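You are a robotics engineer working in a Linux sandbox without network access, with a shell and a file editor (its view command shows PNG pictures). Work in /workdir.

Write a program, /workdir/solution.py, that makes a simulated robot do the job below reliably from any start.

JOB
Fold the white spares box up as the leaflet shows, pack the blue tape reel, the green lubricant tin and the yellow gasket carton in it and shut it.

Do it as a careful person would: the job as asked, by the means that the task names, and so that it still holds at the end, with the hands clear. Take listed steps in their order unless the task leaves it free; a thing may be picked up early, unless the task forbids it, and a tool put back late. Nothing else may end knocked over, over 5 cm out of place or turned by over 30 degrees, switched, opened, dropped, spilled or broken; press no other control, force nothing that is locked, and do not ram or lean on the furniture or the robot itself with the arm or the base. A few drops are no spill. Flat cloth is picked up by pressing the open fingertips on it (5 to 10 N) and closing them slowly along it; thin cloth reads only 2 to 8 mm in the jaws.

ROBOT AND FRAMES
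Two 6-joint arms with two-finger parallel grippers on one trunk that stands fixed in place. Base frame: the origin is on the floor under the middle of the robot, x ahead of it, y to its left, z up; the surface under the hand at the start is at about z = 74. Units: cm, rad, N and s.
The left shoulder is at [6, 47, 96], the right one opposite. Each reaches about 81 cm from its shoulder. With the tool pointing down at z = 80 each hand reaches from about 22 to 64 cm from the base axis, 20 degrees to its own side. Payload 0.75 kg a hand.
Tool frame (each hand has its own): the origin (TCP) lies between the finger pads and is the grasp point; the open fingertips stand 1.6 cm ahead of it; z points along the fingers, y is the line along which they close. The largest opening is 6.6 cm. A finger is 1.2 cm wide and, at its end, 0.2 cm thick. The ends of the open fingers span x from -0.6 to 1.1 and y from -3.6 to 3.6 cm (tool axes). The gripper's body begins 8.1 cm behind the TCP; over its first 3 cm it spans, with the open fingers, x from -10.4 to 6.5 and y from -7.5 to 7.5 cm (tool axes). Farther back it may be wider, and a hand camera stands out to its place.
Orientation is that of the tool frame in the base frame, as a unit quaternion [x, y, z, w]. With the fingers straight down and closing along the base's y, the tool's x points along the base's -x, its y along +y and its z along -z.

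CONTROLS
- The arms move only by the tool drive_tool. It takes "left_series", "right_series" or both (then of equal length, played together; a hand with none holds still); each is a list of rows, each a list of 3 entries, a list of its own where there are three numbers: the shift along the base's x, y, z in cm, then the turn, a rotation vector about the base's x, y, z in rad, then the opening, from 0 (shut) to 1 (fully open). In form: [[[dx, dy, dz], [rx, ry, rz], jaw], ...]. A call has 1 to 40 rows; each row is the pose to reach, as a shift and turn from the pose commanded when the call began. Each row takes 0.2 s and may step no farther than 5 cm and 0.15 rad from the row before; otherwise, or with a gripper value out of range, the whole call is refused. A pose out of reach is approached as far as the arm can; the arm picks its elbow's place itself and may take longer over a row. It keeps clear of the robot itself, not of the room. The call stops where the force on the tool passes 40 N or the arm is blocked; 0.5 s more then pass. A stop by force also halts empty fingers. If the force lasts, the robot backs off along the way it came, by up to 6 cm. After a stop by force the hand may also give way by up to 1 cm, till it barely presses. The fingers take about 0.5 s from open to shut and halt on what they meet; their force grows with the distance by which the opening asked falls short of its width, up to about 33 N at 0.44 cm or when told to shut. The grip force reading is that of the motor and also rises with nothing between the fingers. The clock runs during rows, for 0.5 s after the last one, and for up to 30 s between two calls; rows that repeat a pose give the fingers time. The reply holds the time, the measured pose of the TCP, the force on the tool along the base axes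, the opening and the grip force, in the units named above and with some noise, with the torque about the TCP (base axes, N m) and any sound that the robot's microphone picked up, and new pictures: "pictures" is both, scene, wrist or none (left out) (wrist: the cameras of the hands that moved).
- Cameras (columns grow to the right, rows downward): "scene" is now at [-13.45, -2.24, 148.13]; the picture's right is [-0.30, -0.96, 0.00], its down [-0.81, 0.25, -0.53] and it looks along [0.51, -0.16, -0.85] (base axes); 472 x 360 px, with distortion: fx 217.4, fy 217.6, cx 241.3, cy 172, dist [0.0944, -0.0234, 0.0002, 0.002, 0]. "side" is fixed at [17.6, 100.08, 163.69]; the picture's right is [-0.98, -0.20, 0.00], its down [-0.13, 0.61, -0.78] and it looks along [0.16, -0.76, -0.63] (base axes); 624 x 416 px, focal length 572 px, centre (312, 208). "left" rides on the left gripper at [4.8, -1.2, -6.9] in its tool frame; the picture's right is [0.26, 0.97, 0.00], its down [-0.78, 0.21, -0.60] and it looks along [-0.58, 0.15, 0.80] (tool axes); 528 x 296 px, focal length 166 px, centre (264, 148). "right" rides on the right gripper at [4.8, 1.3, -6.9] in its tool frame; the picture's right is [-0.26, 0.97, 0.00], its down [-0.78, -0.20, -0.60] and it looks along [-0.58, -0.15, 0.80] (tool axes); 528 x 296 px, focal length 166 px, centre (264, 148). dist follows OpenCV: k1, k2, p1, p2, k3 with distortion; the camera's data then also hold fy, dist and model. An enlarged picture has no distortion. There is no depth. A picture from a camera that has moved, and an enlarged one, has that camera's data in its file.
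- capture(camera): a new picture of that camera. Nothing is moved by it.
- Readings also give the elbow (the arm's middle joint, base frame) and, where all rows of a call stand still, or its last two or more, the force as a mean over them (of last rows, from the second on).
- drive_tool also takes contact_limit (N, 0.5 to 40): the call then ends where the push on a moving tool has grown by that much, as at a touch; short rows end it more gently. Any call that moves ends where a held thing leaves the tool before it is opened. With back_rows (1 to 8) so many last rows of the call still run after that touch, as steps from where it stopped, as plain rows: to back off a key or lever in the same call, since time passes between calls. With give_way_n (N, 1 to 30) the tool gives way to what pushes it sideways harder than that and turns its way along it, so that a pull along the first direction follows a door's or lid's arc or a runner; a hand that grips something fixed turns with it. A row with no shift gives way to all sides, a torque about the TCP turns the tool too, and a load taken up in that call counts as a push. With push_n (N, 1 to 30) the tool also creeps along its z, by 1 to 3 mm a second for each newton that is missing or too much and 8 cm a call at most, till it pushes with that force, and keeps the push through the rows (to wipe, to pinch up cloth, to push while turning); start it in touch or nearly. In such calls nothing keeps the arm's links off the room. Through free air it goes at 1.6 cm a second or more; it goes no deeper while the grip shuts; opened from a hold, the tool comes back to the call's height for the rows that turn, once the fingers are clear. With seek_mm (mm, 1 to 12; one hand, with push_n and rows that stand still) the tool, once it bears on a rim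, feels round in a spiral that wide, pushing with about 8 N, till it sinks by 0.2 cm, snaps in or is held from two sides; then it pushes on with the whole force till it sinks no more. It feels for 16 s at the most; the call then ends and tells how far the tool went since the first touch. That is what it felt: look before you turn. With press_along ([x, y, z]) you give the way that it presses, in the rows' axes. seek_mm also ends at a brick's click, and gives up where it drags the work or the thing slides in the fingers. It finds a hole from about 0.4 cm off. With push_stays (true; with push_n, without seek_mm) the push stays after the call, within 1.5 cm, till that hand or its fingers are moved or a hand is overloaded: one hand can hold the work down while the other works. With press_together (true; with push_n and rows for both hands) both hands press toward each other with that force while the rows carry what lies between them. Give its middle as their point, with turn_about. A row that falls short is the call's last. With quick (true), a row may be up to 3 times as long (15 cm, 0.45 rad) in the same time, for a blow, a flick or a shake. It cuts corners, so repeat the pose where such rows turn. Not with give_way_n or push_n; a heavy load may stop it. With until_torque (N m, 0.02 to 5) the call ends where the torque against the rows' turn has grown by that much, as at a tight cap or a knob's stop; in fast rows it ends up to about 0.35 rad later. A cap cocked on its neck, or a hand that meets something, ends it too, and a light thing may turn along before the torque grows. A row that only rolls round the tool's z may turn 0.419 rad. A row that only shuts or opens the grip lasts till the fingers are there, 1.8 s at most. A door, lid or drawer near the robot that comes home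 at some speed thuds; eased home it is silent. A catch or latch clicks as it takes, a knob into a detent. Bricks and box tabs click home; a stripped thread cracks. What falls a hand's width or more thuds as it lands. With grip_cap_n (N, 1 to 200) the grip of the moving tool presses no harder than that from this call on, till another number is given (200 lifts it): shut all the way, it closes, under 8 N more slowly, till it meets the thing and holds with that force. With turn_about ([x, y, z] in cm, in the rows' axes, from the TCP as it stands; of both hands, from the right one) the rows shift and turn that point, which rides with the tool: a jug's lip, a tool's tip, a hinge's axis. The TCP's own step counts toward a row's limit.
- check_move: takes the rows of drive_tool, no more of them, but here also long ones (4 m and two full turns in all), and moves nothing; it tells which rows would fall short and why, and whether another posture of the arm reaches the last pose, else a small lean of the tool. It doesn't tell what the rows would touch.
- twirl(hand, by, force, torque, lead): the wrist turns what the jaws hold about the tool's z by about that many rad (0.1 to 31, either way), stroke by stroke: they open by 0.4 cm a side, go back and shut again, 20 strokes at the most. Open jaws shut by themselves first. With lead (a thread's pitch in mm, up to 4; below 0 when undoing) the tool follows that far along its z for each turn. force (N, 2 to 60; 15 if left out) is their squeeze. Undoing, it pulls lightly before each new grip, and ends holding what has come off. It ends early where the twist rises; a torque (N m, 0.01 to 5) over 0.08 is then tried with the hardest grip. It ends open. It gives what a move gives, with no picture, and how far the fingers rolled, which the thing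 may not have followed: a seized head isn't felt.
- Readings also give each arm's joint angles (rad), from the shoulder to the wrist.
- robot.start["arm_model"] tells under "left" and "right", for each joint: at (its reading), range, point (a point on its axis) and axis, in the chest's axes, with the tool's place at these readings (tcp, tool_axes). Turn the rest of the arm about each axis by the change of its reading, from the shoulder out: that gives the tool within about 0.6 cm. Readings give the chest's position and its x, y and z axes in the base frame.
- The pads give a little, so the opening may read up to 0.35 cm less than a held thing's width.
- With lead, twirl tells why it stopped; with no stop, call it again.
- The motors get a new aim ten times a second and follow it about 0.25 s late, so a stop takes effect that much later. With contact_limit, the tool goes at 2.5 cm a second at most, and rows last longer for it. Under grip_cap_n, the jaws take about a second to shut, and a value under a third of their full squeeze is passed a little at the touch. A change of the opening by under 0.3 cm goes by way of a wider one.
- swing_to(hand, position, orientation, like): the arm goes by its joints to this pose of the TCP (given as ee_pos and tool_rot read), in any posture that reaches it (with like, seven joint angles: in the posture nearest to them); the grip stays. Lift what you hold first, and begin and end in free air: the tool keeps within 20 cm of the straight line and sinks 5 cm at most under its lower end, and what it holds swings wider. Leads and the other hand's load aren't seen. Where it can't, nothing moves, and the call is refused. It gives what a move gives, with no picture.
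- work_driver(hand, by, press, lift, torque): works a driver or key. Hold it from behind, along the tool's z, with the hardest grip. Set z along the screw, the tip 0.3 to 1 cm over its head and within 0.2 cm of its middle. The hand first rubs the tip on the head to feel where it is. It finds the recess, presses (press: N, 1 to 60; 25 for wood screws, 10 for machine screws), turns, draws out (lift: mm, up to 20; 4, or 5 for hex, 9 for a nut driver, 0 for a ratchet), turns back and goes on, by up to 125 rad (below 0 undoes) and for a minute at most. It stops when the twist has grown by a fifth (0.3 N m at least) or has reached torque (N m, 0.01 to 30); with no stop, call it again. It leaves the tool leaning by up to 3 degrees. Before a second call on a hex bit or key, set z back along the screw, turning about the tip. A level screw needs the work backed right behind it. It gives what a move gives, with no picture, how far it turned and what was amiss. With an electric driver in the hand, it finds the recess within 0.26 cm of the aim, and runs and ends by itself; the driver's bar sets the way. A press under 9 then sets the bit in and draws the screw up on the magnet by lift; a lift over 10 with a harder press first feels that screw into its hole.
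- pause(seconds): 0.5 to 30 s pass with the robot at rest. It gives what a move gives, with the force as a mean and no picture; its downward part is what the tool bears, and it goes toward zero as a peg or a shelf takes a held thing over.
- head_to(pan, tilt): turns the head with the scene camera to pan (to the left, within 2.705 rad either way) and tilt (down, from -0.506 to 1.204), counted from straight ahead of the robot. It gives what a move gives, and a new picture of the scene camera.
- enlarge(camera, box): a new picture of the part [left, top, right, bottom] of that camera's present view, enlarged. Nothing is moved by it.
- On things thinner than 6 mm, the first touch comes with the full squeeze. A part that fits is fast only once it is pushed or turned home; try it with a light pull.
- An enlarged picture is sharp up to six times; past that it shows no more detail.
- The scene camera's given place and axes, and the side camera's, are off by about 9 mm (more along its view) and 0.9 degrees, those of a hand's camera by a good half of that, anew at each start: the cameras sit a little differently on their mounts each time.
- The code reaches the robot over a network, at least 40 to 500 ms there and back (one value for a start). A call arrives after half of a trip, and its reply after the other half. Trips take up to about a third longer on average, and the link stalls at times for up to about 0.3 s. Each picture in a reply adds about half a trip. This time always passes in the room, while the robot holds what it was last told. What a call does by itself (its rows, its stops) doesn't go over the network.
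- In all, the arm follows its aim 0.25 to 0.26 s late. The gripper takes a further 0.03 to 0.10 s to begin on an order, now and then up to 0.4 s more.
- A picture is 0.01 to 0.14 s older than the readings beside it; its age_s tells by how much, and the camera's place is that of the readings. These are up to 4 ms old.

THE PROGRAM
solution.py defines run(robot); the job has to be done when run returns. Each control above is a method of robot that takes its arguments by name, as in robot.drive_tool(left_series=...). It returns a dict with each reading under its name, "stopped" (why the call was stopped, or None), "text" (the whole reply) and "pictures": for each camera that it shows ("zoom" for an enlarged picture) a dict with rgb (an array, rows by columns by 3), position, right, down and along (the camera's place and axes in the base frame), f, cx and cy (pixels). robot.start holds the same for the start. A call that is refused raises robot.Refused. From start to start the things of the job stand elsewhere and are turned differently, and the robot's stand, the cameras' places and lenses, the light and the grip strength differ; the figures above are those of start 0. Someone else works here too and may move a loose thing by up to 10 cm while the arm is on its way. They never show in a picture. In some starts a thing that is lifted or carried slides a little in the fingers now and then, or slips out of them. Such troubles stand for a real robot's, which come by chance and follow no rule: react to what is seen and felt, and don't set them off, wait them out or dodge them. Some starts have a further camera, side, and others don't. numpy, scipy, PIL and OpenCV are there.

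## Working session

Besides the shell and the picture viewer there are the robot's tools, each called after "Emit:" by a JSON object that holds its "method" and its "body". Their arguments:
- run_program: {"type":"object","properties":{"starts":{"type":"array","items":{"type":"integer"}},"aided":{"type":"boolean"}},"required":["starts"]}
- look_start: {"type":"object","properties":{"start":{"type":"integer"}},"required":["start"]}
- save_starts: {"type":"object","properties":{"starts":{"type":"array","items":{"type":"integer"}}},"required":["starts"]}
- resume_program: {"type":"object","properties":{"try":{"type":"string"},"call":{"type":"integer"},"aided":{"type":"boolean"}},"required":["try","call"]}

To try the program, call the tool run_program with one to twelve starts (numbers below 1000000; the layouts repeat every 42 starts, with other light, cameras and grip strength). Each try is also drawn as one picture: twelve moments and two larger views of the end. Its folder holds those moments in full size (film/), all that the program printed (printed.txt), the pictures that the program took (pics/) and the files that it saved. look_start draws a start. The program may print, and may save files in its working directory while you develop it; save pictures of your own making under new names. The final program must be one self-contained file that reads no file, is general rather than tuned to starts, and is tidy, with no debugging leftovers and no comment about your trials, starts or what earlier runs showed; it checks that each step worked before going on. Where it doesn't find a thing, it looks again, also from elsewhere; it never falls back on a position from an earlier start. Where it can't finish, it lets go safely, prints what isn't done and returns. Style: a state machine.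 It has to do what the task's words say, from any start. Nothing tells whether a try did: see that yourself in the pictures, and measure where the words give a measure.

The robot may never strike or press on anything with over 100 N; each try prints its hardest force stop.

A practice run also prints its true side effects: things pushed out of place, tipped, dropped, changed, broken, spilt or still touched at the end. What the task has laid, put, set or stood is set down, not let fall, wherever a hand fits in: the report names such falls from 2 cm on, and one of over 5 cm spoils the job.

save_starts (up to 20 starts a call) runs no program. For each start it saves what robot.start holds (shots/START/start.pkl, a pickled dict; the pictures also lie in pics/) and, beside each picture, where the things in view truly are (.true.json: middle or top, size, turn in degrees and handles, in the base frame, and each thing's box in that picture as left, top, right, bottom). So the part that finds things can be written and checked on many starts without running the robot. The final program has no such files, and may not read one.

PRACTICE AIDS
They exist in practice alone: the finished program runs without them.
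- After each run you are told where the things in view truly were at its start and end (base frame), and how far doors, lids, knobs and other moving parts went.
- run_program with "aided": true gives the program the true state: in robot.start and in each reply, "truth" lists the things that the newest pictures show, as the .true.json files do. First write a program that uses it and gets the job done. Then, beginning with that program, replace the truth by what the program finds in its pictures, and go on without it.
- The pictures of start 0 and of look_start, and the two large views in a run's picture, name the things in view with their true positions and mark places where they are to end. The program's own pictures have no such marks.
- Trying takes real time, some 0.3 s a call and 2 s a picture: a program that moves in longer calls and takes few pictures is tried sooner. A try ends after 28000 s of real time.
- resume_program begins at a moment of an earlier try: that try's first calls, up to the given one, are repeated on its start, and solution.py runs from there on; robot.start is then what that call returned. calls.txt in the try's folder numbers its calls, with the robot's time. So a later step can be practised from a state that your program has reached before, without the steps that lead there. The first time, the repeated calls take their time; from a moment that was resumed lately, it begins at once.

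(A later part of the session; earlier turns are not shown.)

```bash
cd /workdir; cat src/head.py src/job.py
```

```text
"""Folds the white spares box, packs three things in it and shuts it. Units: cm, degrees for creases, else rad."""
import re
from collections import Counter
from contextlib import suppress
from copy import copy
from functools import cache, partial
from itertools import product

import cv2
import numpy as np
from scipy.spatial import cKDTree
from scipy.spatial.transform import Rotation as Rot

TABLE = 74.0
HANDS = ('left', 'right')
TIP = np.array([0.3, 0.0, 1.6])      # the middle of the fingertips, from the TCP in tool axes
OPENING = 6.6
U, V, UP = np.eye(3)


class Failed(Exception):
    """A step that could not be done."""


class NoWay(Failed):
    """A step for which no way was found."""


def turn(rotvec):
    return cv2.Rodrigues(np.array(rotvec, float))[0]


def rotvec(R):
    return Rot.from_matrix(R).as_rotvec()


def unit(v):
    v = np.array(v, float)
    return v / np.linalg.norm(v)


def axes(z, x):
    """The tool's axes with the fingers along z and the hand camera's side toward x."""
    z = unit(z)
    x = unit(np.array(x, float) - z * np.dot(x, z))
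    return np.c_[x, np.cross(z, x), z]


def lean(degrees, toward):
    """The direction that leans so far from straight down toward a level direction."""
    t = np.radians(degrees)
    return np.r_[unit(toward[:2]) * np.sin(t), -np.cos(t)]


# ---------------------------------------------------------------- the things
CARRY_FORCE = 12.0
SLANTS = (0, 12, 24, 34, 44)


def hover(pose):
    """The pose from which the hand's camera sees all of a thing that is to be gripped in this one."""
    return back_off(pose, 7 / -pose[1][2, 2])


class Packer(Folder):
    def look_for(self, thing, near, within):
        """Looks with the head's camera closely at each patch of a thing's colour, and failing that with the hands' from above."""
        def view(place, reach):
            return self.cal.scene_view(self.enlarge(place + reach * np.array([U + V, U - V, V - U, -U - V])))

        wide = view(near, within)
        patches = [place + TABLE * UP for place, _ in thing.guesses(wide, thing.pixels(wide), near, within)]
        for place in sorted(patches, key=lambda place: self.gap(place[None], thing)[0] <= 0):
            if thing.find(view(place, 12), self.box, place, 5):
                return True
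        for arm, place in ((self.right, (32, -8)), (self.left, (32, 12)), (self.right, (44, -20)), (self.left, (48, 18))):
            self.park(self.other(arm))
            q = arm.posture(np.array([*place, TABLE + 22]), axes(lean(12, U), U))
            if q is not None:
                self.travel(arm, q, OPENING)
                if thing.find(arm.view(self.capture(arm)), self.box, near, 60):
                    return True
        return False

    def picks(self, thing, steepest):
        """The best ways to grip a thing: (cost, arm, poses, (heading, slant)); the fingers close across their heading."""
        middle, card = self.box.local(thing.place) + thing.size[2] / 2 * UP, self.box.outline()
        points, blocks = hand_shape(min(OPENING, thing.size[1] + 2.0))
        headings = np.radians(np.arange(0, 360, 20)) if thing.round else thing.yaw - self.box.yaw + np.array([0, np.pi])
        options = []
        for slant, heading, side, cant in product(SLANTS, headings, (1, -1), (0,) if thing.round else (0, 9, -9)):
            toward = turn(UP * heading) @ U
            R = turn(toward * np.radians(cant)) @ axes(lean(slant, toward), side * toward)
            pose = (middle + R[:, 2] * (thing.size[2] / 2 - 0.3 - 0.55 * abs(R[2, 0]) - 1.5 * abs(R[2, 1])) / -R[2, 2], R)
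            if slant <= steepest and (slant or side > 0):
                tip, R = self.pose(*pose)
                gap = min(self.gap(tip + points @ R.T, thing).min(), block_gap(card, (tip, R), blocks) + 0.4)
                cost = (slant / 20) ** 2 + abs(cant) / 3 + np.exp((0.8 - gap) / 0.35)
                options += [(cost, arm, [hover(pose), pose], (heading, slant)) for arm in (self.left, self.right)]
        return [pick for arm, slant in product((self.left, self.right), SLANTS)
                for pick in self.rank([o for o in options if o[1] is arm and o[3][1] == slant], card, 3, BODY)]

    def move(self, thing, targets, steepest=44):
        """Takes a thing to one of the targets: (cost, place in the base frame, the heading to set it down with or None)."""
        options, start = [], self.box.local(thing.place)
        for cost, arm, poses, (heading, slant), _ in self.picks(thing, steepest):
            shoulder = arm.points[0]
            near = []
            for target in sorted((t for t in targets if np.linalg.norm((t[1] - shoulder)[:2]) < 58 + 0.4 * slant), key=lambda t: t[0]):
                if len(near) < 8 and all(np.linalg.norm(target[1] - t[1]) > 2.5 for t in near):
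                    near.append(target)
            for more, place, wanted in near:
                swing = np.arctan2(*(place - shoulder)[1::-1]) - np.arctan2(*(thing.place - shoulder)[1::-1])
                turns = swing + np.array([0, 0.7, -0.7]) if wanted is None else wanted - self.box.yaw - heading + np.array([0, np.pi])
                for spin in (turns + np.pi) % (2 * np.pi) - np.pi:
                    def carried(part):
                        R = turn(UP * spin * part)
                        return start + part * (self.box.local(place) - start) + R @ (poses[1][0] - start), R @ poses[1][1]

                    way = [raised(carried(part), 4) for part in (0.2, 0.5, 0.8)] + [hover(carried(1)), carried(1)]
                    options.append((cost + more + 0.3 * abs(spin), arm, poses + way, (place, spin)))
        cost, arm, poses, (place, spin), _ = self.only(self.rank(options, self.box.outline(), 1, BODY), 'move the ' + thing.name)
        yield cost
        print('   move', thing.name, arm.hand, round(cost, 1), thing.place, '->', place, 'spin', round(spin, 2), (self.box.R @ poses[1][1])[:, 2])  #dev
        self.park(self.other(arm))
        self.travel(arm, arm.posture(*self.pose(*poses[0])), min(OPENING, thing.size[1] + 2.0))
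        was, yaw = thing.place, thing.yaw
        seen = thing.find(arm.view(self.capture(arm)), self.box, was, 14)
        self.attempts[thing.name] = 0 if seen else self.attempts[thing.name] + 1
        if self.attempts[thing.name] % 2:      # once the head's camera has found it again, that will do
            thing.place = None
            raise Failed(f'the {thing.name} is not where it was')
        self.check(thing)  #dev
        twist = 0.0 if thing.round else (thing.yaw - yaw + np.pi / 2) % np.pi - np.pi / 2
        if np.linalg.norm(thing.place - was) > 2.0 or abs(twist) > 0.25:
            raise Failed(f'the {thing.name} has moved')
        tip, R = self.pose(*poses[1])
        hold = turn(UP * twist) @ (tip - was), turn(UP * twist) @ R
        self.rig.move(arm, (thing.place + hold[0] + 2.4 * UP, hold[1]), step=2)
        self.rig.settle(arm)
        self.rig.move(arm, (thing.place + hold[0], None))
        self.rig.settle(arm, 0.2, 1)
        self.rig.grip(arm, 0, hold=3, grip_cap_n=CARRY_FORCE)
        self.log(arm)  #dev
        if abs(arm.width - thing.size[1] + 0.1) > 0.45:
            thing.place = None
            raise Failed(f'the {thing.name} was not gripped')
        self.rig.anchor(arm)
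        self.bring(arm, thing, hold, place, spin - twist)

    def bring(self, arm, thing, hold, place, spin):
        """Carries a gripped thing no higher than it must go, sets it down and looks where it lies.

        If the hand meets something it tries a higher way, and failing that it puts the thing back."""
        def pose(part, height):
            R = turn(UP * spin * part)
            return start + part * (place - start) + R @ hold[0] + height * UP, R @ hold[1]

        def lead(path, step):
            stopped = self.rig.follow(arm, path, step=step)
            if arm.width < thing.size[1] - 0.7:
                thing.place = None
                raise Failed(f'the {thing.name} slipped out of the fingers')
            self.rig.settle(arm, 0.15, 2)
            self.log(arm)  #dev
            return stopped

        start, card = thing.place, self.box.outline()
        parts = np.linspace(0, 1, int(np.linalg.norm(place - start) / 1.5) + 3)
        heights = []
        for at in start + parts[:, None] * (place - start):
            under = card[np.linalg.norm((card - at)[:, :2], axis=1) < thing.radius + 3.5, 2]
            crowded = self.gap(at[None], thing)[0] < thing.radius + 3.5 or self.box.holds(at)
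            heights.append(max(under.max(initial=0) - at[2] + 1.2, Clutter.LOW + 0.4 if crowded else 2.0))
        up = self.rig.line(arm, [pose(0, heights[0])])
        way = up[-1:] + self.rig.line(arm, [pose(*stop) for stop in zip(parts, heights)], up[-1])
        self.rig.line(arm, [pose(1, 0)], way[-1])      # fails, if it must, before the thing is lifted
        lead(up, 1.0)
        if lead(way, 1.6) and lead([lifted(arm.q, 12), lifted(way[-1], 12), way[-1]], 1.6):
            lead([lifted(arm.q, 6), lifted(way[0], 12), way[0]], 1.6)
            place, spin = start, 0.0
        lead(self.rig.line(arm, [pose(1, 2.3 if self.box.holds(place) else 1.2)]), 1.0)
        self.rig.move(arm, pose(1, 0), step=0.6)
        self.rig.bear(arm, -3 * UP)
        self.rig.grip(arm, min(OPENING, arm.width + 0.9), hold=2)
        self.rig.anchor(arm)
        self.rig.move(arm, (arm.tip - 2.5 * arm.R[:, 2], None), hover(pose(1, 0)), step=1.5, push=np.zeros(3))
        thing.place, thing.yaw = place, thing.yaw + spin
        if not thing.find(arm.view(self.capture(arm)), self.box, place, 14):
            thing.place = None
        self.check(thing)  #dev

    def free_places(self, thing):
        """Places on the table with room for a thing and the fingers, and how much room each has to spare."""
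        places = map_points(self.box.origin[2])[::6, 20:-20:6][self.clutter.seen[::6, 20:-20:6]]
        hull = cv2.convexHull(self.box.outline()[:, :2].astype(np.float32))
        card = [-cv2.pointPolygonTest(hull, (x, y), True) for x, y, _ in places]
        spare = np.minimum(self.gap(places, thing), card) - thing.radius - 1.8
        return places[spare > 0], spare[spare > 0]

    def slot(self, thing):
        """The place in the box near a thing's own at which it has most room."""
        best = (-np.inf,)
        for shift in product(np.arange(-1.5, 1.6, 0.25), repeat=2):
            place = np.r_[thing.slot + shift, CARD]
            rim = thing.solid(place, 0)
            gaps = [other.gap(self.box.world(rim)).min() for other in self.things
                    if other.inside and other.place is not None and other is not thing]
            best = max(best, (min(0.6, room_in_box(rim), *gaps) - 0.2 * np.linalg.norm(shift), *place))
        return self.box.world(best[1:])

    def packed(self, thing):
        """Whether it lies in the box, clear of the other things and of the ways of the wings and the tuck flap."""
        if not thing.inside:
            return False
        rim = thing.solid(thing.place, thing.yaw)
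        earlier = [other.gap(rim).min() for other in self.things[:self.things.index(thing)]]
        return room_in_box(self.box.local(rim)) > -0.2 and min(earlier, default=0) > -0.35


def room_in_box(points):
    return min(8.1 - np.abs(points[:, 0]).max(), points[:, 1].min() + 4.1, 5.6 - points[:, 1].max())


# ---------------------------------------------------------------- the job
# Spots (x, y, turn, tilt) at which both arms reach well for each stage, the better ones first.
def spots(xs, ys, turns):
    return [np.array([x, y, yaw, 0.0]) for yaw, y, x in product(turns, ys, xs)]


LENGTHWAYS = spots((35, 33, 31), (5, 8, 2), (-90, -75, -105))
CROSSWAYS = spots((47, 44, 50, 31), (7, 4), (0,))
FRONTWAYS = spots((34, 32), (5, 2, 9), (0, -10))
ROLLING = spots((35, 33), (2, 4, 0), (3, 12))
TIPPING = spots((33, 31), (3, 0, 6), (-30, -42))
TIPPED = spots((24,), (7.5,), (-69, -63, -75)) + spots((27,), (1, 4), (-50,)) + spots((25.5, 22.5), (7.5, 10, 4), (-69, -60))
SHUTTING = spots((35, 37, 33), (2, 4, 0), (-5,))
EARS = ('earFL', 'earFR', 'earBR', 'earBL')
LIFTED = 8


class Job(Packer):
    """The states. Each one judges the box as it was last seen, does one thing and names the state that follows."""
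    seatings = 0

    def price(self, steps, spot=None):
        """What the dearest of the steps would cost with the box at this spot."""
        was, worst = self.box, 0.0
        self.box = was if spot is None else was.at(*spot)
        try:
            base = self.card_cost(self.box)
            for step in steps:
                worst = max(worst, next(step())) if base + worst < self.too_dear else worst
            return base + worst
        except Failed:
            return np.inf
        finally:
            self.box = was

    def work(self, choices, spots, fair=5.0):
        """Does the first step of one of the choices if that can be done well here; else takes the box to a better spot."""
        astray = min(np.sum(((spot - self.box.spot) / [3, 3, 9, 10]) ** 2) for spot in spots)
        best = (self.too_dear, None, None)
        for spot, steps in product([None] * int(astray < fair) + spots, choices):
            cost = self.price(steps, spot) + (astray if spot is None else 0.0)
            print('      price', spot, round(cost, 1))  #dev
            if cost < best[0] - 1.0 and (spot is None or np.abs((spot - self.box.spot) / [1, 1, 3, 10]).max() > 1):
                best = (cost, spot, steps)
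            if best[0] < fair:
                break
        _, spot, steps = best
        if steps is None:
            raise NoWay('there is no spot at which the hands reach')
        self.do(steps[0]() if spot is None else self.carry(spot) if any(self.wall_grasps()) else self.drag(spot))

    def do(self, step):
        self.stale = True
        for _ in step:
            pass

    def flat_spots(self):
        yaw = self.box.spot[2]
        return [np.r_[spot[:2], yaw, 0] for spot in (LENGTHWAYS[:9] if abs(yaw + 90) < 45 else CROSSWAYS)]

    def route(self):
        """Points of the table that the card will sweep over."""
        def first_clear(spots, angles):
            box = Box(self.box.origin, 0, angles)
            return max(spots, key=lambda spot: min(2.5, self.clutter.gap(box.at(*spot).outline()).min()))

        sides = dict.fromkeys(('sideL', 'sideR') + EARS, 90)
        tray = dict(sides, front=90, top=90, inner=90)
        stages = [(self.flat_spots(), {}), (LENGTHWAYS, {}), (FRONTWAYS, sides), (ROLLING, dict(sides, front=20, top=40)), (TIPPING, tray),
                  (TIPPED, dict(tray, back=45)), (SHUTTING, dict(tray, back=45))]
        points, was = [], self.box.spot
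        for spots, angles in stages:
            spot = first_clear(spots, angles)
            points += [Box(self.box.origin, 0, angles).at(*at).outline() for at in np.linspace(was, spot, 9)[2 * (not points):]]
            was = spot
        return cKDTree(np.vstack(points)[:, :2])

    def survey(self):
        self.calibrate()
        middle = np.array([44, 0, TABLE])
        view = self.cal.scene_view(self.enlarge(middle + np.array(list(product((-22, 30), (-44, 52), (0,)))), 0))
        for thing in self.things:
            if not thing.find(view, self.box, middle, 42) and not self.look_for(thing, middle, 32):
                raise Failed(f'the {thing.name} is not to be seen')
            self.check(thing)  #dev
        self.clutter = Clutter(view, self.box, self.things)
        self.zone = self.route()
        return 'clear'

    def in_the_way(self, thing):
        return self.zone.query(thing.solid(thing.place, thing.yaw)[:, :2])[0].min() < 2.8

    def found(self, thing):
        if thing.place is None and not self.look_for(thing, np.array([44, -8, TABLE]), 42):
            raise Failed(f'the {thing.name} is not to be seen')
        return thing

    def clear(self):
        todo = [thing for thing in self.things if self.in_the_way(self.found(thing))]
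        if not todo:
            return 'sides'
        thing = min(todo, key=lambda thing: np.linalg.norm(thing.place - self.right.points[0]))
        places, spare = self.free_places(thing)
        reach = np.linalg.norm((places - self.right.points[0])[:, :2], axis=1)
        costs = (0.05 * np.linalg.norm(places - thing.place, axis=1) + np.maximum(reach - 54, 0) ** 2 / 25 + 2 * np.exp(-spare / 0.7)
                 + np.maximum(28 - reach, 0) / 2)
        aside = self.zone.query(places[:, :2])[0] - thing.radius - 3.6
        best = places[np.argmin(costs + 100 * (aside < 0))]
        costs = np.where(aside < 0, 9 + 0.15 * np.linalg.norm(places - best, axis=1) + np.exp(-spare), costs)
        self.do(self.move(thing, [(cost, place, None) for cost, place in zip(costs, places) if cost < self.too_dear]))
        return 'clear'

    def flap_steps(self, flap, fold, offsets=(0, 2, -2)):
        """A flap that has twice stayed flat when prised is pinched up first."""
        pinch = self.box.angles[flap.name] < LIFTED and self.attempts[flap.name] % 4 > 1
        return [partial(self.lift, flap, offsets)] * int(pinch) + [partial(fold, flap)]

    def sides(self):
        todo = [flap for flap in SIDES if self.box.angles[flap.name] < 84]
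        if not todo:
            return 'ears'
        todo.sort(key=lambda flap: (self.box.angles[flap.name] < LIFTED, -(self.box.R @ flap.out)[0]))
        self.work([self.flap_steps(flap, self.fold_side) for flap in todo], LENGTHWAYS if any(self.wall_grasps()) else self.flat_spots())
        return 'sides'

    def ears(self):
        todo = [name for name in EARS if self.box.angles[name] < 68]
        if not todo:
            return 'crease'
        self.work([[partial(self.fold_ear, todo[0])]], spots((37,), (5, 2, 8), (-90,)) + LENGTHWAYS)
        return 'ears'

    def crease(self):
        angles, tries = self.box.angles, self.attempts[CREASING]
        if angles['front'] > 8 and (angles['top'] + angles['inner'] > 23 or tries > 4):
            return 'front'
        started = angles['front'] + angles['top'] + angles['inner'] >= LIFTED + 3 * (tries % 2)
        first = self.fold_inner if self.attempts['inner'] % 3 == 2 else partial(self.lift, FRONT)
        self.work([[first] * (not started) + [self.crease_front]], FRONTWAYS)
        return 'crease'

    def rolled(self):
        """Whether the front wall stands, as it does only with its inner panel down; once its tabs have clicked the tray is fast."""
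        if self.box.angles['front'] < 75 and not self.fixed:
            self.rig.clicks = 0
            return False
        tray = {**dict.fromkeys(('sideL', 'sideR', 'earFL', 'earFR'), 90), **ROLLED}
        self.box.bend(tray)
        self.fixed = tray if self.rig.clicks else {}
        return True

    def front(self):
        if not self.rolled():
            self.seatings = 0
            self.work([[self.roll]], ROLLING, 13)
        elif not self.fixed and self.seatings < 2:
            self.seatings += 1
            self.do(self.seat())
        else:
            return 'back'
        return 'front'

    def back(self):
        if not self.rolled():
            return 'front'
        if self.box.angles['back'] > 33:
            self.box.bend({'earBL': 89, 'earBR': 89})
            return 'wings'
        self.work([[self.raise_back]], TIPPING)
        return 'back'

    def wings(self):
        todo = [flap for flap in WINGS if self.box.angles[flap.name] < 86]
        if not todo:
            return 'tuck'
        self.work([self.flap_steps(todo[0], self.fold_wing, (0,))], [spot + [0, 0, 0, self.box.angles['back']] for spot in TIPPED], 9)
        return 'wings'

    def tuck(self):
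        if self.box.angles['tilt'] > 5:
            self.do(self.carry(SHUTTING[0]))
        elif self.box.angles['flap'] < 42:
            self.work([[self.fold_tuck]], SHUTTING)
        else:
            return 'pack'
        return 'tuck'

    def pack(self):
        if np.abs((SHUTTING[0] - self.box.spot) / [3, 3, 10, 5]).max() > 1:
            self.do(self.carry(SHUTTING[0]))
            return 'pack'
        for thing in self.things:
            seen = copy(thing)
            if thing.inside and not seen.find(self.scene, self.box, self.box.origin, 10):
                thing.place = None
            elif thing.inside and (thing.place is None or np.linalg.norm(seen.place - thing.place) > 0.8):
                thing.place, thing.yaw, thing.inside = seen.place, seen.yaw, seen.inside
        thing = next((thing for thing in self.things if not self.packed(self.found(thing))), None)
        if thing is None:
            return 'close'
        step = self.move(thing, [(0.0, self.slot(thing), self.box.yaw)], 24)
        try:
            next(step)
        except Failed:
            places, spare = self.free_places(thing)
            costs = (0.3 * np.linalg.norm(places[:, :2] - [36, -16], axis=1) + 2 * np.exp(-spare / 0.7)
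                     + 9 * (np.linalg.norm(places - thing.place, axis=1) < 4))
            step = self.move(thing, [(cost, place, None) for cost, place in zip(costs, places)])
        self.do(step)
        return 'pack'

    def close(self):
        over = self.box.angles['back'] + self.box.angles['lid']
        if self.box.angles['back'] > 82 and over > 175:
            return 'done'
        if over > 150:
            self.attempts['ajar'] += 1
            self.do(self.nudge() if over < 168 and self.attempts['ajar'] % 2 else
                    self.press(folded(self.box.angles, 'lid', 0, 19, -0.1), 14, 'press the lid down', [SHUT]))
        else:
            self.work([[self.shut]], SHUTTING)
        return 'close'

    def withdraw(self):
        """Lets go of whatever the hands hold or press on and draws them back."""
        for arm in (self.left, self.right):
            self.rig.anchor(arm)
            if arm.tip[2] < TABLE + 16:
                self.rig.follow(arm, [arm.goal], width=min(OPENING, arm.width + 1.5), push=np.zeros(3), hold=2)
                self.leave(arm)


# state: (what it stands for, how many turns it may take)
STATES = {'survey': ('find the blank and the things', 3), 'clear': ('clear the work place', 14), 'sides': ('fold the sides up', 28),
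          'ears': ('fold the ears in', 18), 'crease': (CREASING, 24), 'front': ('roll the front wall home', 36),
          'back': ('fold the back wall up', 9), 'wings': ('fold the wings in', 32),
          'tuck': ('fold the tuck flap in', 8), 'pack': ('pack the things', 20),
          'close': (CLOSING, 16)}


def run(robot):
    job, state = begin(robot)  #dev
    job, state = Job(robot), 'survey'  #final
    turns = Counter()
    while state != 'done' and turns[state] < STATES[state][1]:
        turns[state] += 1
        try:
            if job.stale:
                job.look()
            job.turn(state)  #dev
            state, job.too_dear = getattr(job, state)(), TOO_DEAR
        except (Failed, robot.Refused) as trouble:
            print(f'Could not {STATES[state][0]}: {trouble}')
            if isinstance(trouble, NoWay):
                job.too_dear = min(3 * job.too_dear, 9 * TOO_DEAR)
            with suppress(Failed, robot.Refused):
                job.withdraw()
    with suppress(Failed, robot.Refused):
        job.park()
    left = [] if state == 'done' else [what for what, _ in list(STATES.values())[list(STATES).index(state):]]
    job.finish(state, turns)  #dev
    print('Not done: ' + '; '.join(left) if left else 'The box is folded, packed and shut.')
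```

```bash
cd /workdir; cat src/exp_force.py; cat src/dbg.py; sed -n 480,692p src/steps.py
```

```text
def _peek2(s,at=(0,0,2),rad=17):
    if s.state=='close': s.see(at,rad,'side' if 'side' in s.cams else 'scene')
Dev.peek=_peek2
_turn=Dev.turn
def _t(s,state): s.state=state; _turn(s,state)
Dev.turn=_t
_tog=Dev.together
def _tog2(s,*m):
    if s.attempts[CLOSING]==1 and int(s.robot.start['left_ee_pos'][0]*100)%3==0:
        s.attempts['tog']+=1
        if s.attempts['tog']==3:
            print('FORCED jam'); r=m[0][0]; l=m[1][0]
            for w in (6.4,5.7): s.rig.anchor(r); s.go(r,(np.array([0,-5.35,w]),None)); s.peek((0,0,3),14)
            s.rig.anchor(l); s.go(l,(s.tip(l)-1.0*UP,None),push=-6*UP); s.peek((0,0,3),14)
            raise Failed('FORCED')
    return _tog(s,*m)
Dev.together=_tog2
_latch=Dev.latch
def _latch2(s,arm,pose,stop):
    if s.attempts['roll the front wall']==1 and int(s.robot.start['left_ee_pos'][1]*100)%3==0: print('FORCED steep'); stop=(stop[0],stop[1],-32,*stop[3:])
    return _latch(s,arm,pose,stop)
Dev.latch=_latch2


import pickle, os, sys, time, builtins, traceback
np.set_printoptions(precision=2,suppress=True,linewidth=200)
RESUME=None; QUIET=True; STOP=None; VISION=False; WRIST=True; SHOW=False
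_log=[]
def print(*a,**k):
    if not _log: _log.append(open('log.txt','w'))
    builtins.print(*a,**k,file=_log[0],flush=True)
def save(o,n): pickle.dump(o,open(n+'.pkl','wb'))
def truth(r):
    t=r.get('truth') or []
    return {x['name']:x for x in (t['things'] if isinstance(t,dict) else t)}
SHORT={'back wall':'back','left back ear':'earBL','right back ear':'earBR','left front ear':'earFL','right front ear':'earFR','left side':'sideL','right side':'sideR','lid':'lid','left lid wing':'wingL','right lid wing':'wingR','front wall':'front','wall top':'top','inner wall':'inner','lid flap':'flap'}
def hinges(T): return {SHORT[n[17:]]:t for n,t in T.items() if 'now' in t and 'spares' in n}
def true_box(T,angles,z):
    t=T['white spares box']; A=dict(angles); H=hinges(T); A.update({k:h['now'] for k,h in H.items()})
    ax=[np.arctan2(x['axis'][1],x['axis'][0])-np.arctan2(*PANELS[k][2][::-1]) for k,x in H.items() if k in('back','front','lid','flap')+(('sideL','sideR') if t['tilt']<10 else ())]
    yaw=np.angle(np.mean(np.exp(1j*np.array(ax)))) if ax else np.radians(t['yaw'])
    A['tilt']=A['back'] if t['tilt']>12 else 0
    b=Box([0,0,z],yaw,A); b.origin[:2]=(t['centre']-b.R@folded(A,'base',0,0))[:2]
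    return b
class Dev(Job):
    watch=(); off=None
    def calibrate(s):
        s.cams={k:{a:(b if a!='rgb' else b[...,:0]) for a,b in v.items()} for k,v in s.robot.start['pictures'].items()}; s.shown={}; s.now={}
        Job.calibrate(s)
        T=s.robot.T
        if T: s.off=(s.box.origin-true_box(T,{},0).origin)*[1,1,0]
        print('box',s.off,s.box.origin,np.degrees(s.box.yaw).round(1),'side' in s.cams)
    def log(s,a,m=''):
        print(m,a.hand[0],*([s.tip(a,-1),s.tip(a,1)] if a.width>0.7 else [s.tip(a)]),'goal',s.box.local(a.forward(a.goal)[0]),'F',(s.box.R.T@a.force).round(0),'w',a.width,'ff',s.rig.reply[a.hand+'_finger_force'])
    def check(s,t):
        x=s.robot.T.get(t.name)
        print('   thing',t.name,t.place,t.misfits,*([] if x is None or t.place is None else ['err',(t.place-x['centre']-s.off)[:2],0 if t.round else round((np.degrees(t.yaw)-x['yaw']+90)%180-90),'local',s.box.local(t.place)]))
    def see(s,at=(0,0,2),rad=16,cam='side'):
        v=View({**s.cams[cam],'rgb':np.zeros(s.cams[cam]['rgb'].shape[:2]+(3,),np.uint8)}) if cam=='side' else s.views['scene']
        P=s.box.world(at); q=v.project(P); w=v.f[0]*rad/((P-v.eye)@v.R[:,2]); H,W=v.rgb.shape[:2]; h=w*H/W
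        x=np.clip(q[0],w,W-w); y=np.clip(q[1],h,H-h)
        r=s.robot.enlarge(camera=cam,box=[int(x-w),int(y-h),int(x+w),int(y+h)]); s.tell(truth(r)); return r
    def tell(s,T):
        b=T.get('white spares box'); now={k:h['now'] for k,h in hinges(T).items()}; s.now.update(now)
        if T: print('   see',s.robot.n,b and (b['centre'],b['yaw'],b['tilt']),' '.join(f'{k} {now[k]:.0f}' for k in HINGES if k in now and (k in s.unsure or abs(now[k]-s.shown.get(k,0))>2.5)))
        s.shown.update({k:v for k,v in now.items() if abs(v-s.shown.get(k,0))>2.5})
    def peek(s,at=(0,0,2),rad=17):
        if not QUIET: s.see(at,rad,'side' if 'side' in s.cams else 'scene')
    @property
    def unsure(s): return [h for h in HINGES if any(h in o for o in s.outcomes)]
    def sights(s,points,margin,arms):
        out=Job.sights(s,points,margin,arms); s.shots.append([{**{k:v for k,v in vars(x.view).items() if k in('R','eye','f','c','slack','pivot')},'png':cv2.imencode('.png',x.view.rgb)[1]} for x in out]); return out
    def look(s):
        before=(s.box.copy(),list(s.outcomes)); s.robot.T={}; s.shots=[]; unsure=s.unsure
        if unsure and s.off is not None:
            for k in unsure:
                if k not in hinges(s.robot.T):
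                    P=s.box.world(folded(s.box.angles,k,*np.mean(PANELS[k][3],0))); s.enlarge(P+[[3,3,3],[-3,-3,-3],[3,-3,3],[-3,3,3]],4)
        s.park(); n=s.robot.n; t0=time.process_time(); lost=False
        try: Job.look(s)
        except Failed:
            if VISION is True: raise
            lost=True
        T=s.robot.T; s.outcomes=before[1]; s.tell(T); s.outcomes=[]; s.stale=False
        tb=true_box(T,{**s.box.angles,**{k:h['now'] for k,h in hinges(T).items()}},s.box.origin[2]) if 'white spares box' in T else None
        if tb: tb.origin+=s.off
        pack=lambda b:b and (b.origin,b.yaw,b.angles)
        save(dict(n=n,before=pack(before[0]),outcomes=before[1],fixed=s.fixed,true=pack(tb),got=pack(s.box),listed=list(hinges(T)),shots=s.shots,T=T),f'look{n:04d}')
        if tb:
            e=s.box.spot-tb.spot; e[2]=(e[2]+180)%360-180; bad={k:round(s.box.angles[k]-tb.angles[k]) for k in hinges(T) if abs(s.box.angles[k]-tb.angles[k])>3}
            gross=lost or np.abs(e/[1.0,1.0,12,12]).max()>1 or max([abs(v) for k,v in bad.items() if k not in('top','inner','flap')],default=0)>16
            print('   VISION','GROSS' if gross else 'err',e.round(1),bad,f'{time.process_time()-t0:.0f}s')
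            if (gross and VISION=='rescue') or not VISION: s.box=tb
        else: print('   got',s.box.spot.round(1),{k:round(s.box.angles[k]) for k in unsure})
    def turn(s,state):
        print(f'== {state} call {s.robot.n} t {s.rig.reply["time"]:.0f} real {time.time()-s.robot.t0:.0f} spot',s.box and s.box.spot.round(1))
        if s.clutter is not None and not os.path.exists('base.pkl'): save((s.clutter,s.zone,s.views['scene']),'base')
        if s.cal: s.cal.shots=[]
        keep=s.robot,s.clutter,getattr(s,'zone',None),s.views,s.rig.reply,s.scene; s.shots=[]
        s.robot=s.rig.robot=s.clutter=s.zone=s.views=s.scene=None; s.rig.reply={k:v for k,v in keep[4].items() if k!='pictures'}
        col=[t.colour for t in s.things]
        for t in s.things: t.colour=None
        save((s,state),f'ck{keep[0].n:04d}')
        for t,c in zip(s.things,col): t.colour=c
        s.robot,s.clutter,s.zone,s.views,s.rig.reply,s.scene=keep; s.rig.robot=s.robot
        if STOP and STOP(s,state): s.finish(state,{}); raise Halt()
    def finish(s,state,turns):
        builtins.print(state,'real',round(time.time()-s.robot.t0),' '.join(f'{k}{v}' for k,v in turns.items()))
class Halt(Exception): pass
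class Tap:
    def __init__(s,robot,n=0): s.r=robot; s.n=n; s.start=robot.start; s.Refused=robot.Refused; s.T=truth(robot.start); s.t0=time.time()
    def __getattr__(s,k):
        f=getattr(s.r,k)
        def g(**a):
            s.n+=1; r=f(**a); s.T.update(truth(r))
            for l in r.get('text','').split('\n'):
                if k!='check_move' and any(w in l for w in ('sound','hear','click','thud','short','reach','meet')): print('   SOUND',s.n,l[:200])
            if r.get('stopped'): print('   STOP',s.n,r['stopped'][:110])
            return r
        return g
def register():
    import types
    m=sys.modules['sol']=types.ModuleType('sol')
    for k,v in list(globals().items()):
        if isinstance(v,type) and v.__module__ in (__name__,'sol'): v.__module__='sol'; setattr(m,k,v)
def begin(robot):
    register()
    if RESUME is None: return Dev(Tap(robot)),'survey'
    def ck(r): return pickle.load(open(f'/workdir/runs/{r[0]}/ck{r[1]:04d}.pkl','rb'))
    R=min(RESUME,key=lambda r:abs(ck(r)[0].rig.reply['time']-robot.start['time'])); n=R[1]; print('resume',R)
    b,state=ck(R); b.clutter,b.zone,scene=pickle.load(open(f'/workdir/runs/{R[0]}/base.pkl','rb')); b.views={'scene':scene}
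    for t,f in zip(b.things,things()): t.colour=f.colour
    b.robot=b.rig.robot=Tap(robot,n); b.rig.take(robot.start); b.stale=True
    for a in (b.left,b.right): b.rig.anchor(a)
    for t,f in zip(b.things,things()): t.slot=f.slot
    return b,state if len(R)==2 else R[2]
_run=run
def run(robot):
    try: _run(robot)
    except Halt: pass
    except Exception:
        print(traceback.format_exc()); builtins.print('CRASH',traceback.format_exc()[-300:])
                break

    def leans_on(self, place, way):
        """The ways to hold the box with the shut fingertips on a place, slanted along this way."""
        def holds(arm, card):
            options = []
            for slant, swing, side in product((36, 44), (0, 0.25, -0.25), (1, -1)):
                toward = turn(UP * swing) @ way
                pose = (place, axes(lean(slant, toward), side * toward))
                options.append((10 * swing ** 2 + self.hand_cost([pose], card), [back_off(raised(pose, 3), 4), pose], 0, 0))
            return sorted(options, key=lambda o: o[0])

        return holds

    def nudge(self):
        """Pushes in a tuck flap that stands on the front wall, while the other hand bears on the lid near its crease."""
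        on = folded(self.box.angles, 'flap', 0, 22.8, 0)
        on[2] = max(on[2], 5.4)
        stops = [(1, on + v * V + w * UP, 48, 0, push * V) for v, w, push in
                 ((-4, 4, 0), (-1.2, 0.2, 0), (0, 0.2, 2), (0.5, 0.2, 4), (1.0, 0, 5), (1.0, -0.4, 5), (-2, 0.3, 0))]
        holds = self.leans_on(folded(self.box.angles, 'lid', 0, 12.6, -0.1), -V)
        arm, _ = yield from self.stroke(-V, stops, holds, (0,), 'push the tuck flap in', [SHUT], (4,))
        self.leave(arm)
        self.leave(self.other(arm))

    def shut(self):
        """One hand pushes the lid over and backs the box; the other holds the front wall, then tucks the flap in behind it."""
        def pushing(total, radius, force, width=0.0, off=0.0):
            total = max(total, back + bent)
            wall = min(90, total - bent)
            push = force * turn(U * np.radians(total)) @ UP - 0.4 * force * UP * (total > 90)
            return -1, folded({'back': wall, 'lid': total - wall}, 'lid', 0, 10.22 + radius, -off), 42, width, push

        def backing(lid, gap=0.0):
            rise = np.radians(90 - lid)
            return -1, np.array([0, 1.25 + gap, 4.45 + (4.66 - gap) * np.tan(rise) + CARD / 2 / np.cos(rise)]), 42, OPENING, -1.0 * V - 2.0 * UP

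        def tucking(lid, angle, radius, off=0.0):
            F = turn(U * np.radians(90 + lid))
            flap = Flap('flap', folded({'back': 90, 'lid': lid}, 'lid', 0, 21.0), F @ V, 3.45, 16.4, F @ UP)
            off += 0.5 * abs(flap.normal(angle) @ R[:, 0])
            return (flap.face(angle, radius, 0, off), R), FEED * flap.push(angle, rest, radius)

        def lid_angle():
            return 90 - np.degrees(np.arctan2(max(self.tip(arm, finger)[2] for finger in (1, -1)) - 4.55, 4.6))

        def tuck(lid, angle, radius):
            self.box.origin += self.box.R @ V * max(0, self.tip(arm)[1] - was)
            self.rig.anchor(other)
            self.rig.anchor(arm)
            if self.together((other, *tucking(lid, angle, radius)), (arm, pose(backing(lid)), backing(lid)[4])):
                raise Failed('it took too much force to tuck the flap in')
            self.log(arm); self.log(other); self.peek((0, 0, 3), 14)  #dev

        back, bent, rest = (self.box.angles[name] for name in ('back', 'lid', 'flap'))
        ajar = (61, 59, 63)[self.attempts[CLOSING] % 3]      # the lid's angle while the flap is pushed in over the front wall
        nearer = np.clip(0.05 * (bent - 10), 0, 1.7)      # a lid that is bent already is pushed lower down, or the back wall lags
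        first = pushing(0, 8.8, 0, 0, 1.8)
        stops = [(-1, first[1] + 5 * unit(V + UP), *first[2:]), first, pushing(62, 9, 0.5, 0, 0.3), pushing(78, 9, 1), pushing(93, 9, 1.5),
                 pushing(102, 8.5 - nearer / 2, 2), pushing(112, 8 - nearer, 2, 2), pushing(125, 7.2 - nearer, 2, OPENING),
                 backing(50, 0.5), backing(56), backing(ajar)]
        holds = self.leans_on(np.array([0, -5.2, 4.9]), V)
        outcomes = [SHUT] + [{'back': 50, 'lid': lid} for lid in (25, 35, 45)]
        arm, pose = yield from self.stroke(V, stops, holds, (0,), CLOSING, outcomes, (4, 8), (0, 8, -8), last=9, back=90, lid=80)
        other = self.other(arm)
        R = self.box.R.T @ other.forward(other.goal)[1]
        self.rig.anchor(other)
        self.go(other, (self.tip(other) + 0.6 * UP - 0.3 * V, None), (np.array([0, -10.5, 8.0]), R), push=np.zeros(3))
        for stop in stops[9:]:
            if lid_angle() < 47.5:
                raise Failed('the finger did not get behind the back wall')
            self.rig.anchor(arm)
            self.trace(arm, [pose(stop)], stop[3], stop[4])
            self.log(arm); self.peek((0, 0, 3), 14)  #dev
        self.go(other, tucking(ajar, rest, 2.9, 2.5)[0], tucking(ajar, rest, 2.9, 0.6)[0])
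        self.rig.settle(other)
        was = self.tip(arm)[1]
        for angle, radius in (((2 * rest + 90) / 3, 2.8), ((rest + 180) / 3, 2.7), (92, 2.6), (102, 2.5), (103, 2.5)):
            tuck(ajar, angle, radius)
        farther = 0
        for angle in (103, 103, 103, 103, 104, 105, 107, 109, 111, 113, 114, 115):
            jammed = arm.force[2] + other.force[2] > 16      # the flap stands on the wall: up again, and farther in
            lid, farther = lid_angle() + (-3 if jammed else 5), min(farther + 8 * jammed, 16)
            if jammed: print('   jammed')  #dev
            tuck(lid, angle + farther, min(2.4, 10.78 * np.cos(np.radians(lid)) - 0.6))
            if lid_angle() > 75.5:
                break
        self.rig.anchor(other)
        self.go(other, (self.tip(other) - 2 * V + 0.3 * UP, None), push=np.zeros(3))
        self.peek((0, 0, 3), 14)  #dev
        for _ in range(6):
            if arm.force[2] < 16:
                self.rig.anchor(arm)
                self.trace(arm, [pose(backing(min(lid_angle() + 9, 91), 0.2))], OPENING, -4 * UP)
                self.log(arm); self.peek((0, 0, 3), 14)  #dev
        self.leave(other)
        self.leave(arm)

    def wall_grasps(self):
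        """The ways to grip a standing wall over its top edge: (cost, pose with the tray flat on the table)."""
        for (name, su), v, finger, tilt in product((('sideL', -1), ('sideR', 1)), (2.5, 0, -2), (1, -1), (0, 0.3, -0.3, 0.55, -0.55)):
            if self.box.angles[name] > 55 and self.box.angles['front'] < 85:
                F, t = panel_frames({name: UPRIGHT if 74 < self.box.angles[name] < 100 else self.box.angles[name]})[name]
                z = F @ [-su * np.cos(tilt), np.sin(tilt), 0]
                yield (0.15 * abs(v - 2.5) + 2 * tilt ** 2,
                       (F @ [su * 11.2, v, CARD / 2] + t, np.c_[np.cross(finger * F[:, 2], z), finger * F[:, 2], z]))
        if self.box.angles['front'] > 85:
            for u, finger, sway in product((0, 4, -4), (1, -1), (0, 15, -15, 30, -30)):
                yield 0.1 * abs(u) + (sway / 25) ** 2, (np.array([u, -5.58, 2.0]), straddle(V, 0, finger, sway))

    def held_at(self, grasp, spot, ahead=0.0, height=0.0):
        """Where a grasp on the tray is with the box at this spot; the hand may tilt `ahead` of the tray."""
        F, t = panel_frames({'tilt': spot[3]})['base']
        there = self.box.at(*spot)
        return (self.box.local(there.world(F @ grasp[0] + t)) + height * UP,
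                self.box.R.T @ there.R @ turn(-U * np.radians(spot[3] + ahead)) @ grasp[1])

    def take_wall(self, ways, what):
        """Grips a wall so that the box can be led along one of the ways: (cost, [(spot, ahead), ...])."""
        options = [(cost + more, arm, [back_off(self.held_at(grasp, self.box.spot), 5), self.held_at(grasp, self.box.spot)]
                    + [self.held_at(grasp, *stop) for stop in way], (grasp, way))
                   for (cost, grasp), arm, (more, way) in product(self.wall_grasps(), (self.left, self.right), ways)]
        cost, arm, poses, (grasp, way), _ = self.only(self.rank(options, np.zeros((1, 3))), what)
        yield cost
        print('   ', what, arm.hand, round(cost, 1), grasp[0], grasp[1][:, 2], way[-1])  #dev
        self.park(self.other(arm))
        self.approach(arm, poses[1], 3.0, poses[0], near=3)
        self.rig.grip(arm, 0, grip_cap_n=200)
        self.log(arm)  #dev
        return arm, grasp, way

    def let_go(self, arm, grasp, tilt):
        """Takes the box's place from the hand that holds it, and leaves it."""
        self.rig.settle(arm, 0.2, 2)
        self.log(arm)  #dev
        F, t = panel_frames({'tilt': tilt})['base']
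        across = arm.R @ grasp[1].T @ U
        self.box.R = turn(UP * np.arctan2(across[1], across[0]))
        self.box.origin[:2] = (arm.tip - self.box.R @ (F @ grasp[0] + t))[:2]
        self.box.angles['tilt'] = tilt
        self.rig.grip(arm, 4.0)
        self.rig.move(arm, (arm.tip - 4.5 * arm.R[:, 2], None), step=2, push=np.zeros(3))

    def carry(self, spot):
        """Takes the box by a wall and slides it toward this spot, as far as one grip allows."""
        was = self.box.spot
        change = spot - was
        change[2] = (change[2] + 180) % 360 - 180

        def way(part, bend):
            return [(was + p * change * [1, 1, 1, 0] + [bend * np.sin(np.pi * p / part), 0, 0, min(1.0, 2 * p) * change[3]], 0, 0.5)
                    for p in np.linspace(0, part, 5)]

        ways = {(part, bend): 12 * (1 - part) - 0.2 * bend + min(10, self.card_cost(*(self.box.at(*s[0]) for s in way(part, bend)[1:-1])))
                for part, bend in product((1, 0.75, 0.5), (0, -3))}
        best = [min(((part, 0), (part, -3)), key=ways.get) for part in (1, 0.75, 0.5)]
        arm, grasp, stops = yield from self.take_wall([(ways[key], way(*key)) for key in best], 'carry the box')
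        stopped = self.go(arm, *[self.held_at(grasp, *stop) for stop in stops], self.held_at(grasp, stops[-1][0]), step=1.5)
        if stopped:
            self.rig.anchor(arm)
        self.let_go(arm, grasp, stops[-1][0][3])

    def raise_back(self):
        """Tips the tray over its back crease till the back wall is square to it; the box then rests on its lid."""
        def tipped(tilt, ahead=0.0):
            return np.r_[self.box.spot[:3], tilt], ahead

        slid = self.box.at(*self.box.world(3 * V)[:2], self.box.spot[2])
        way = [tipped(43, 17), tipped(70, 20), tipped(92, -2), tipped(50)]
        arm, grasp, _ = yield from self.take_wall([(self.card_cost(slid), way)], 'tip the box')
        self.outcomes = [{'back': 43}] + [HALF_ROLLED] * (not self.fixed)
        self.go(arm, self.held_at(grasp, *tipped(0), 0.3), step=1.5)
        for tilt, ahead, down, on in ((18, 12, 0, 0), (38, 20, 1, 0), (58, 28, 3, 0), (72, 18, 9, 2), (86, 4, 10, 2)):
            self.rig.anchor(arm)
            self.go(arm, self.held_at(grasp, *tipped(tilt, ahead)), push=self.box.R @ (on * V - down * UP), step=1.5)
            self.log(arm); self.peek((0, 8, 4))  #dev
        for _ in range(5):
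            if arm.width < 1.0:
                break
            self.rig.anchor(arm)
            self.go(arm, (self.tip(arm) + V, self.held_at(grasp, *tipped(90))[1]))
            self.log(arm); self.peek((0, 8, 4))  #dev
        self.rig.take(self.robot.pause(seconds=4))
        self.rig.anchor(arm)
        self.go(arm, self.held_at(grasp, *tipped(75, 8)), push=np.zeros(3), step=1.5)
        self.go(arm, self.held_at(grasp, *tipped(50)), step=1.5)
        self.box.angles['back'] = 50
        self.let_go(arm, grasp, 50)

    def drag(self, spot):
        """Slides the blank, pressing on its base, so that its middle comes to this spot."""
        way = self.box.R.T @ np.r_[spot[:2] - self.box.origin[:2], 0]
        options = []
        for arm, u, slant, roll in product((self.left, self.right), (0, 4, -4), (0, 12, 24), np.radians(np.arange(0, 360, 45))):
            place = np.array([u, 3, CARD + 0.1])
            reach = self.box.R.T @ unit((self.box.world(place) - arm.points[0]) * [1, 1, 0])
            pose = (place, axes(lean(slant, reach), turn(UP * roll) @ reach))
            options.append((0.3 * abs(u) + (slant / 20) ** 2, arm, [raised(pose, 6), pose, (place + way, pose[1])], None))
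        cost, arm, poses, _, _ = self.only(self.rank(options, self.box.outline()), 'slide the blank')
        yield cost
        self.park(self.other(arm))
        self.approach(arm, poses[1], 0, poses[0])
        self.rig.bear(arm, -12 * UP)
        self.log(arm)  #dev
        way = self.box.R @ way
        start, goal = arm.tip, arm.tip + way
        for _ in range(20):
            left = (goal - arm.tip) * [1, 1, 0]
            if left @ unit(way) < 0.8:
                break
            self.rig.move(arm, (arm.tip + left * min(1, 4 / np.linalg.norm(left)), None), step=0.8, push=3 * unit(way) - 12 * UP)
        self.box.origin[:2] += (arm.tip - start)[:2]
        self.leave(arm)
```

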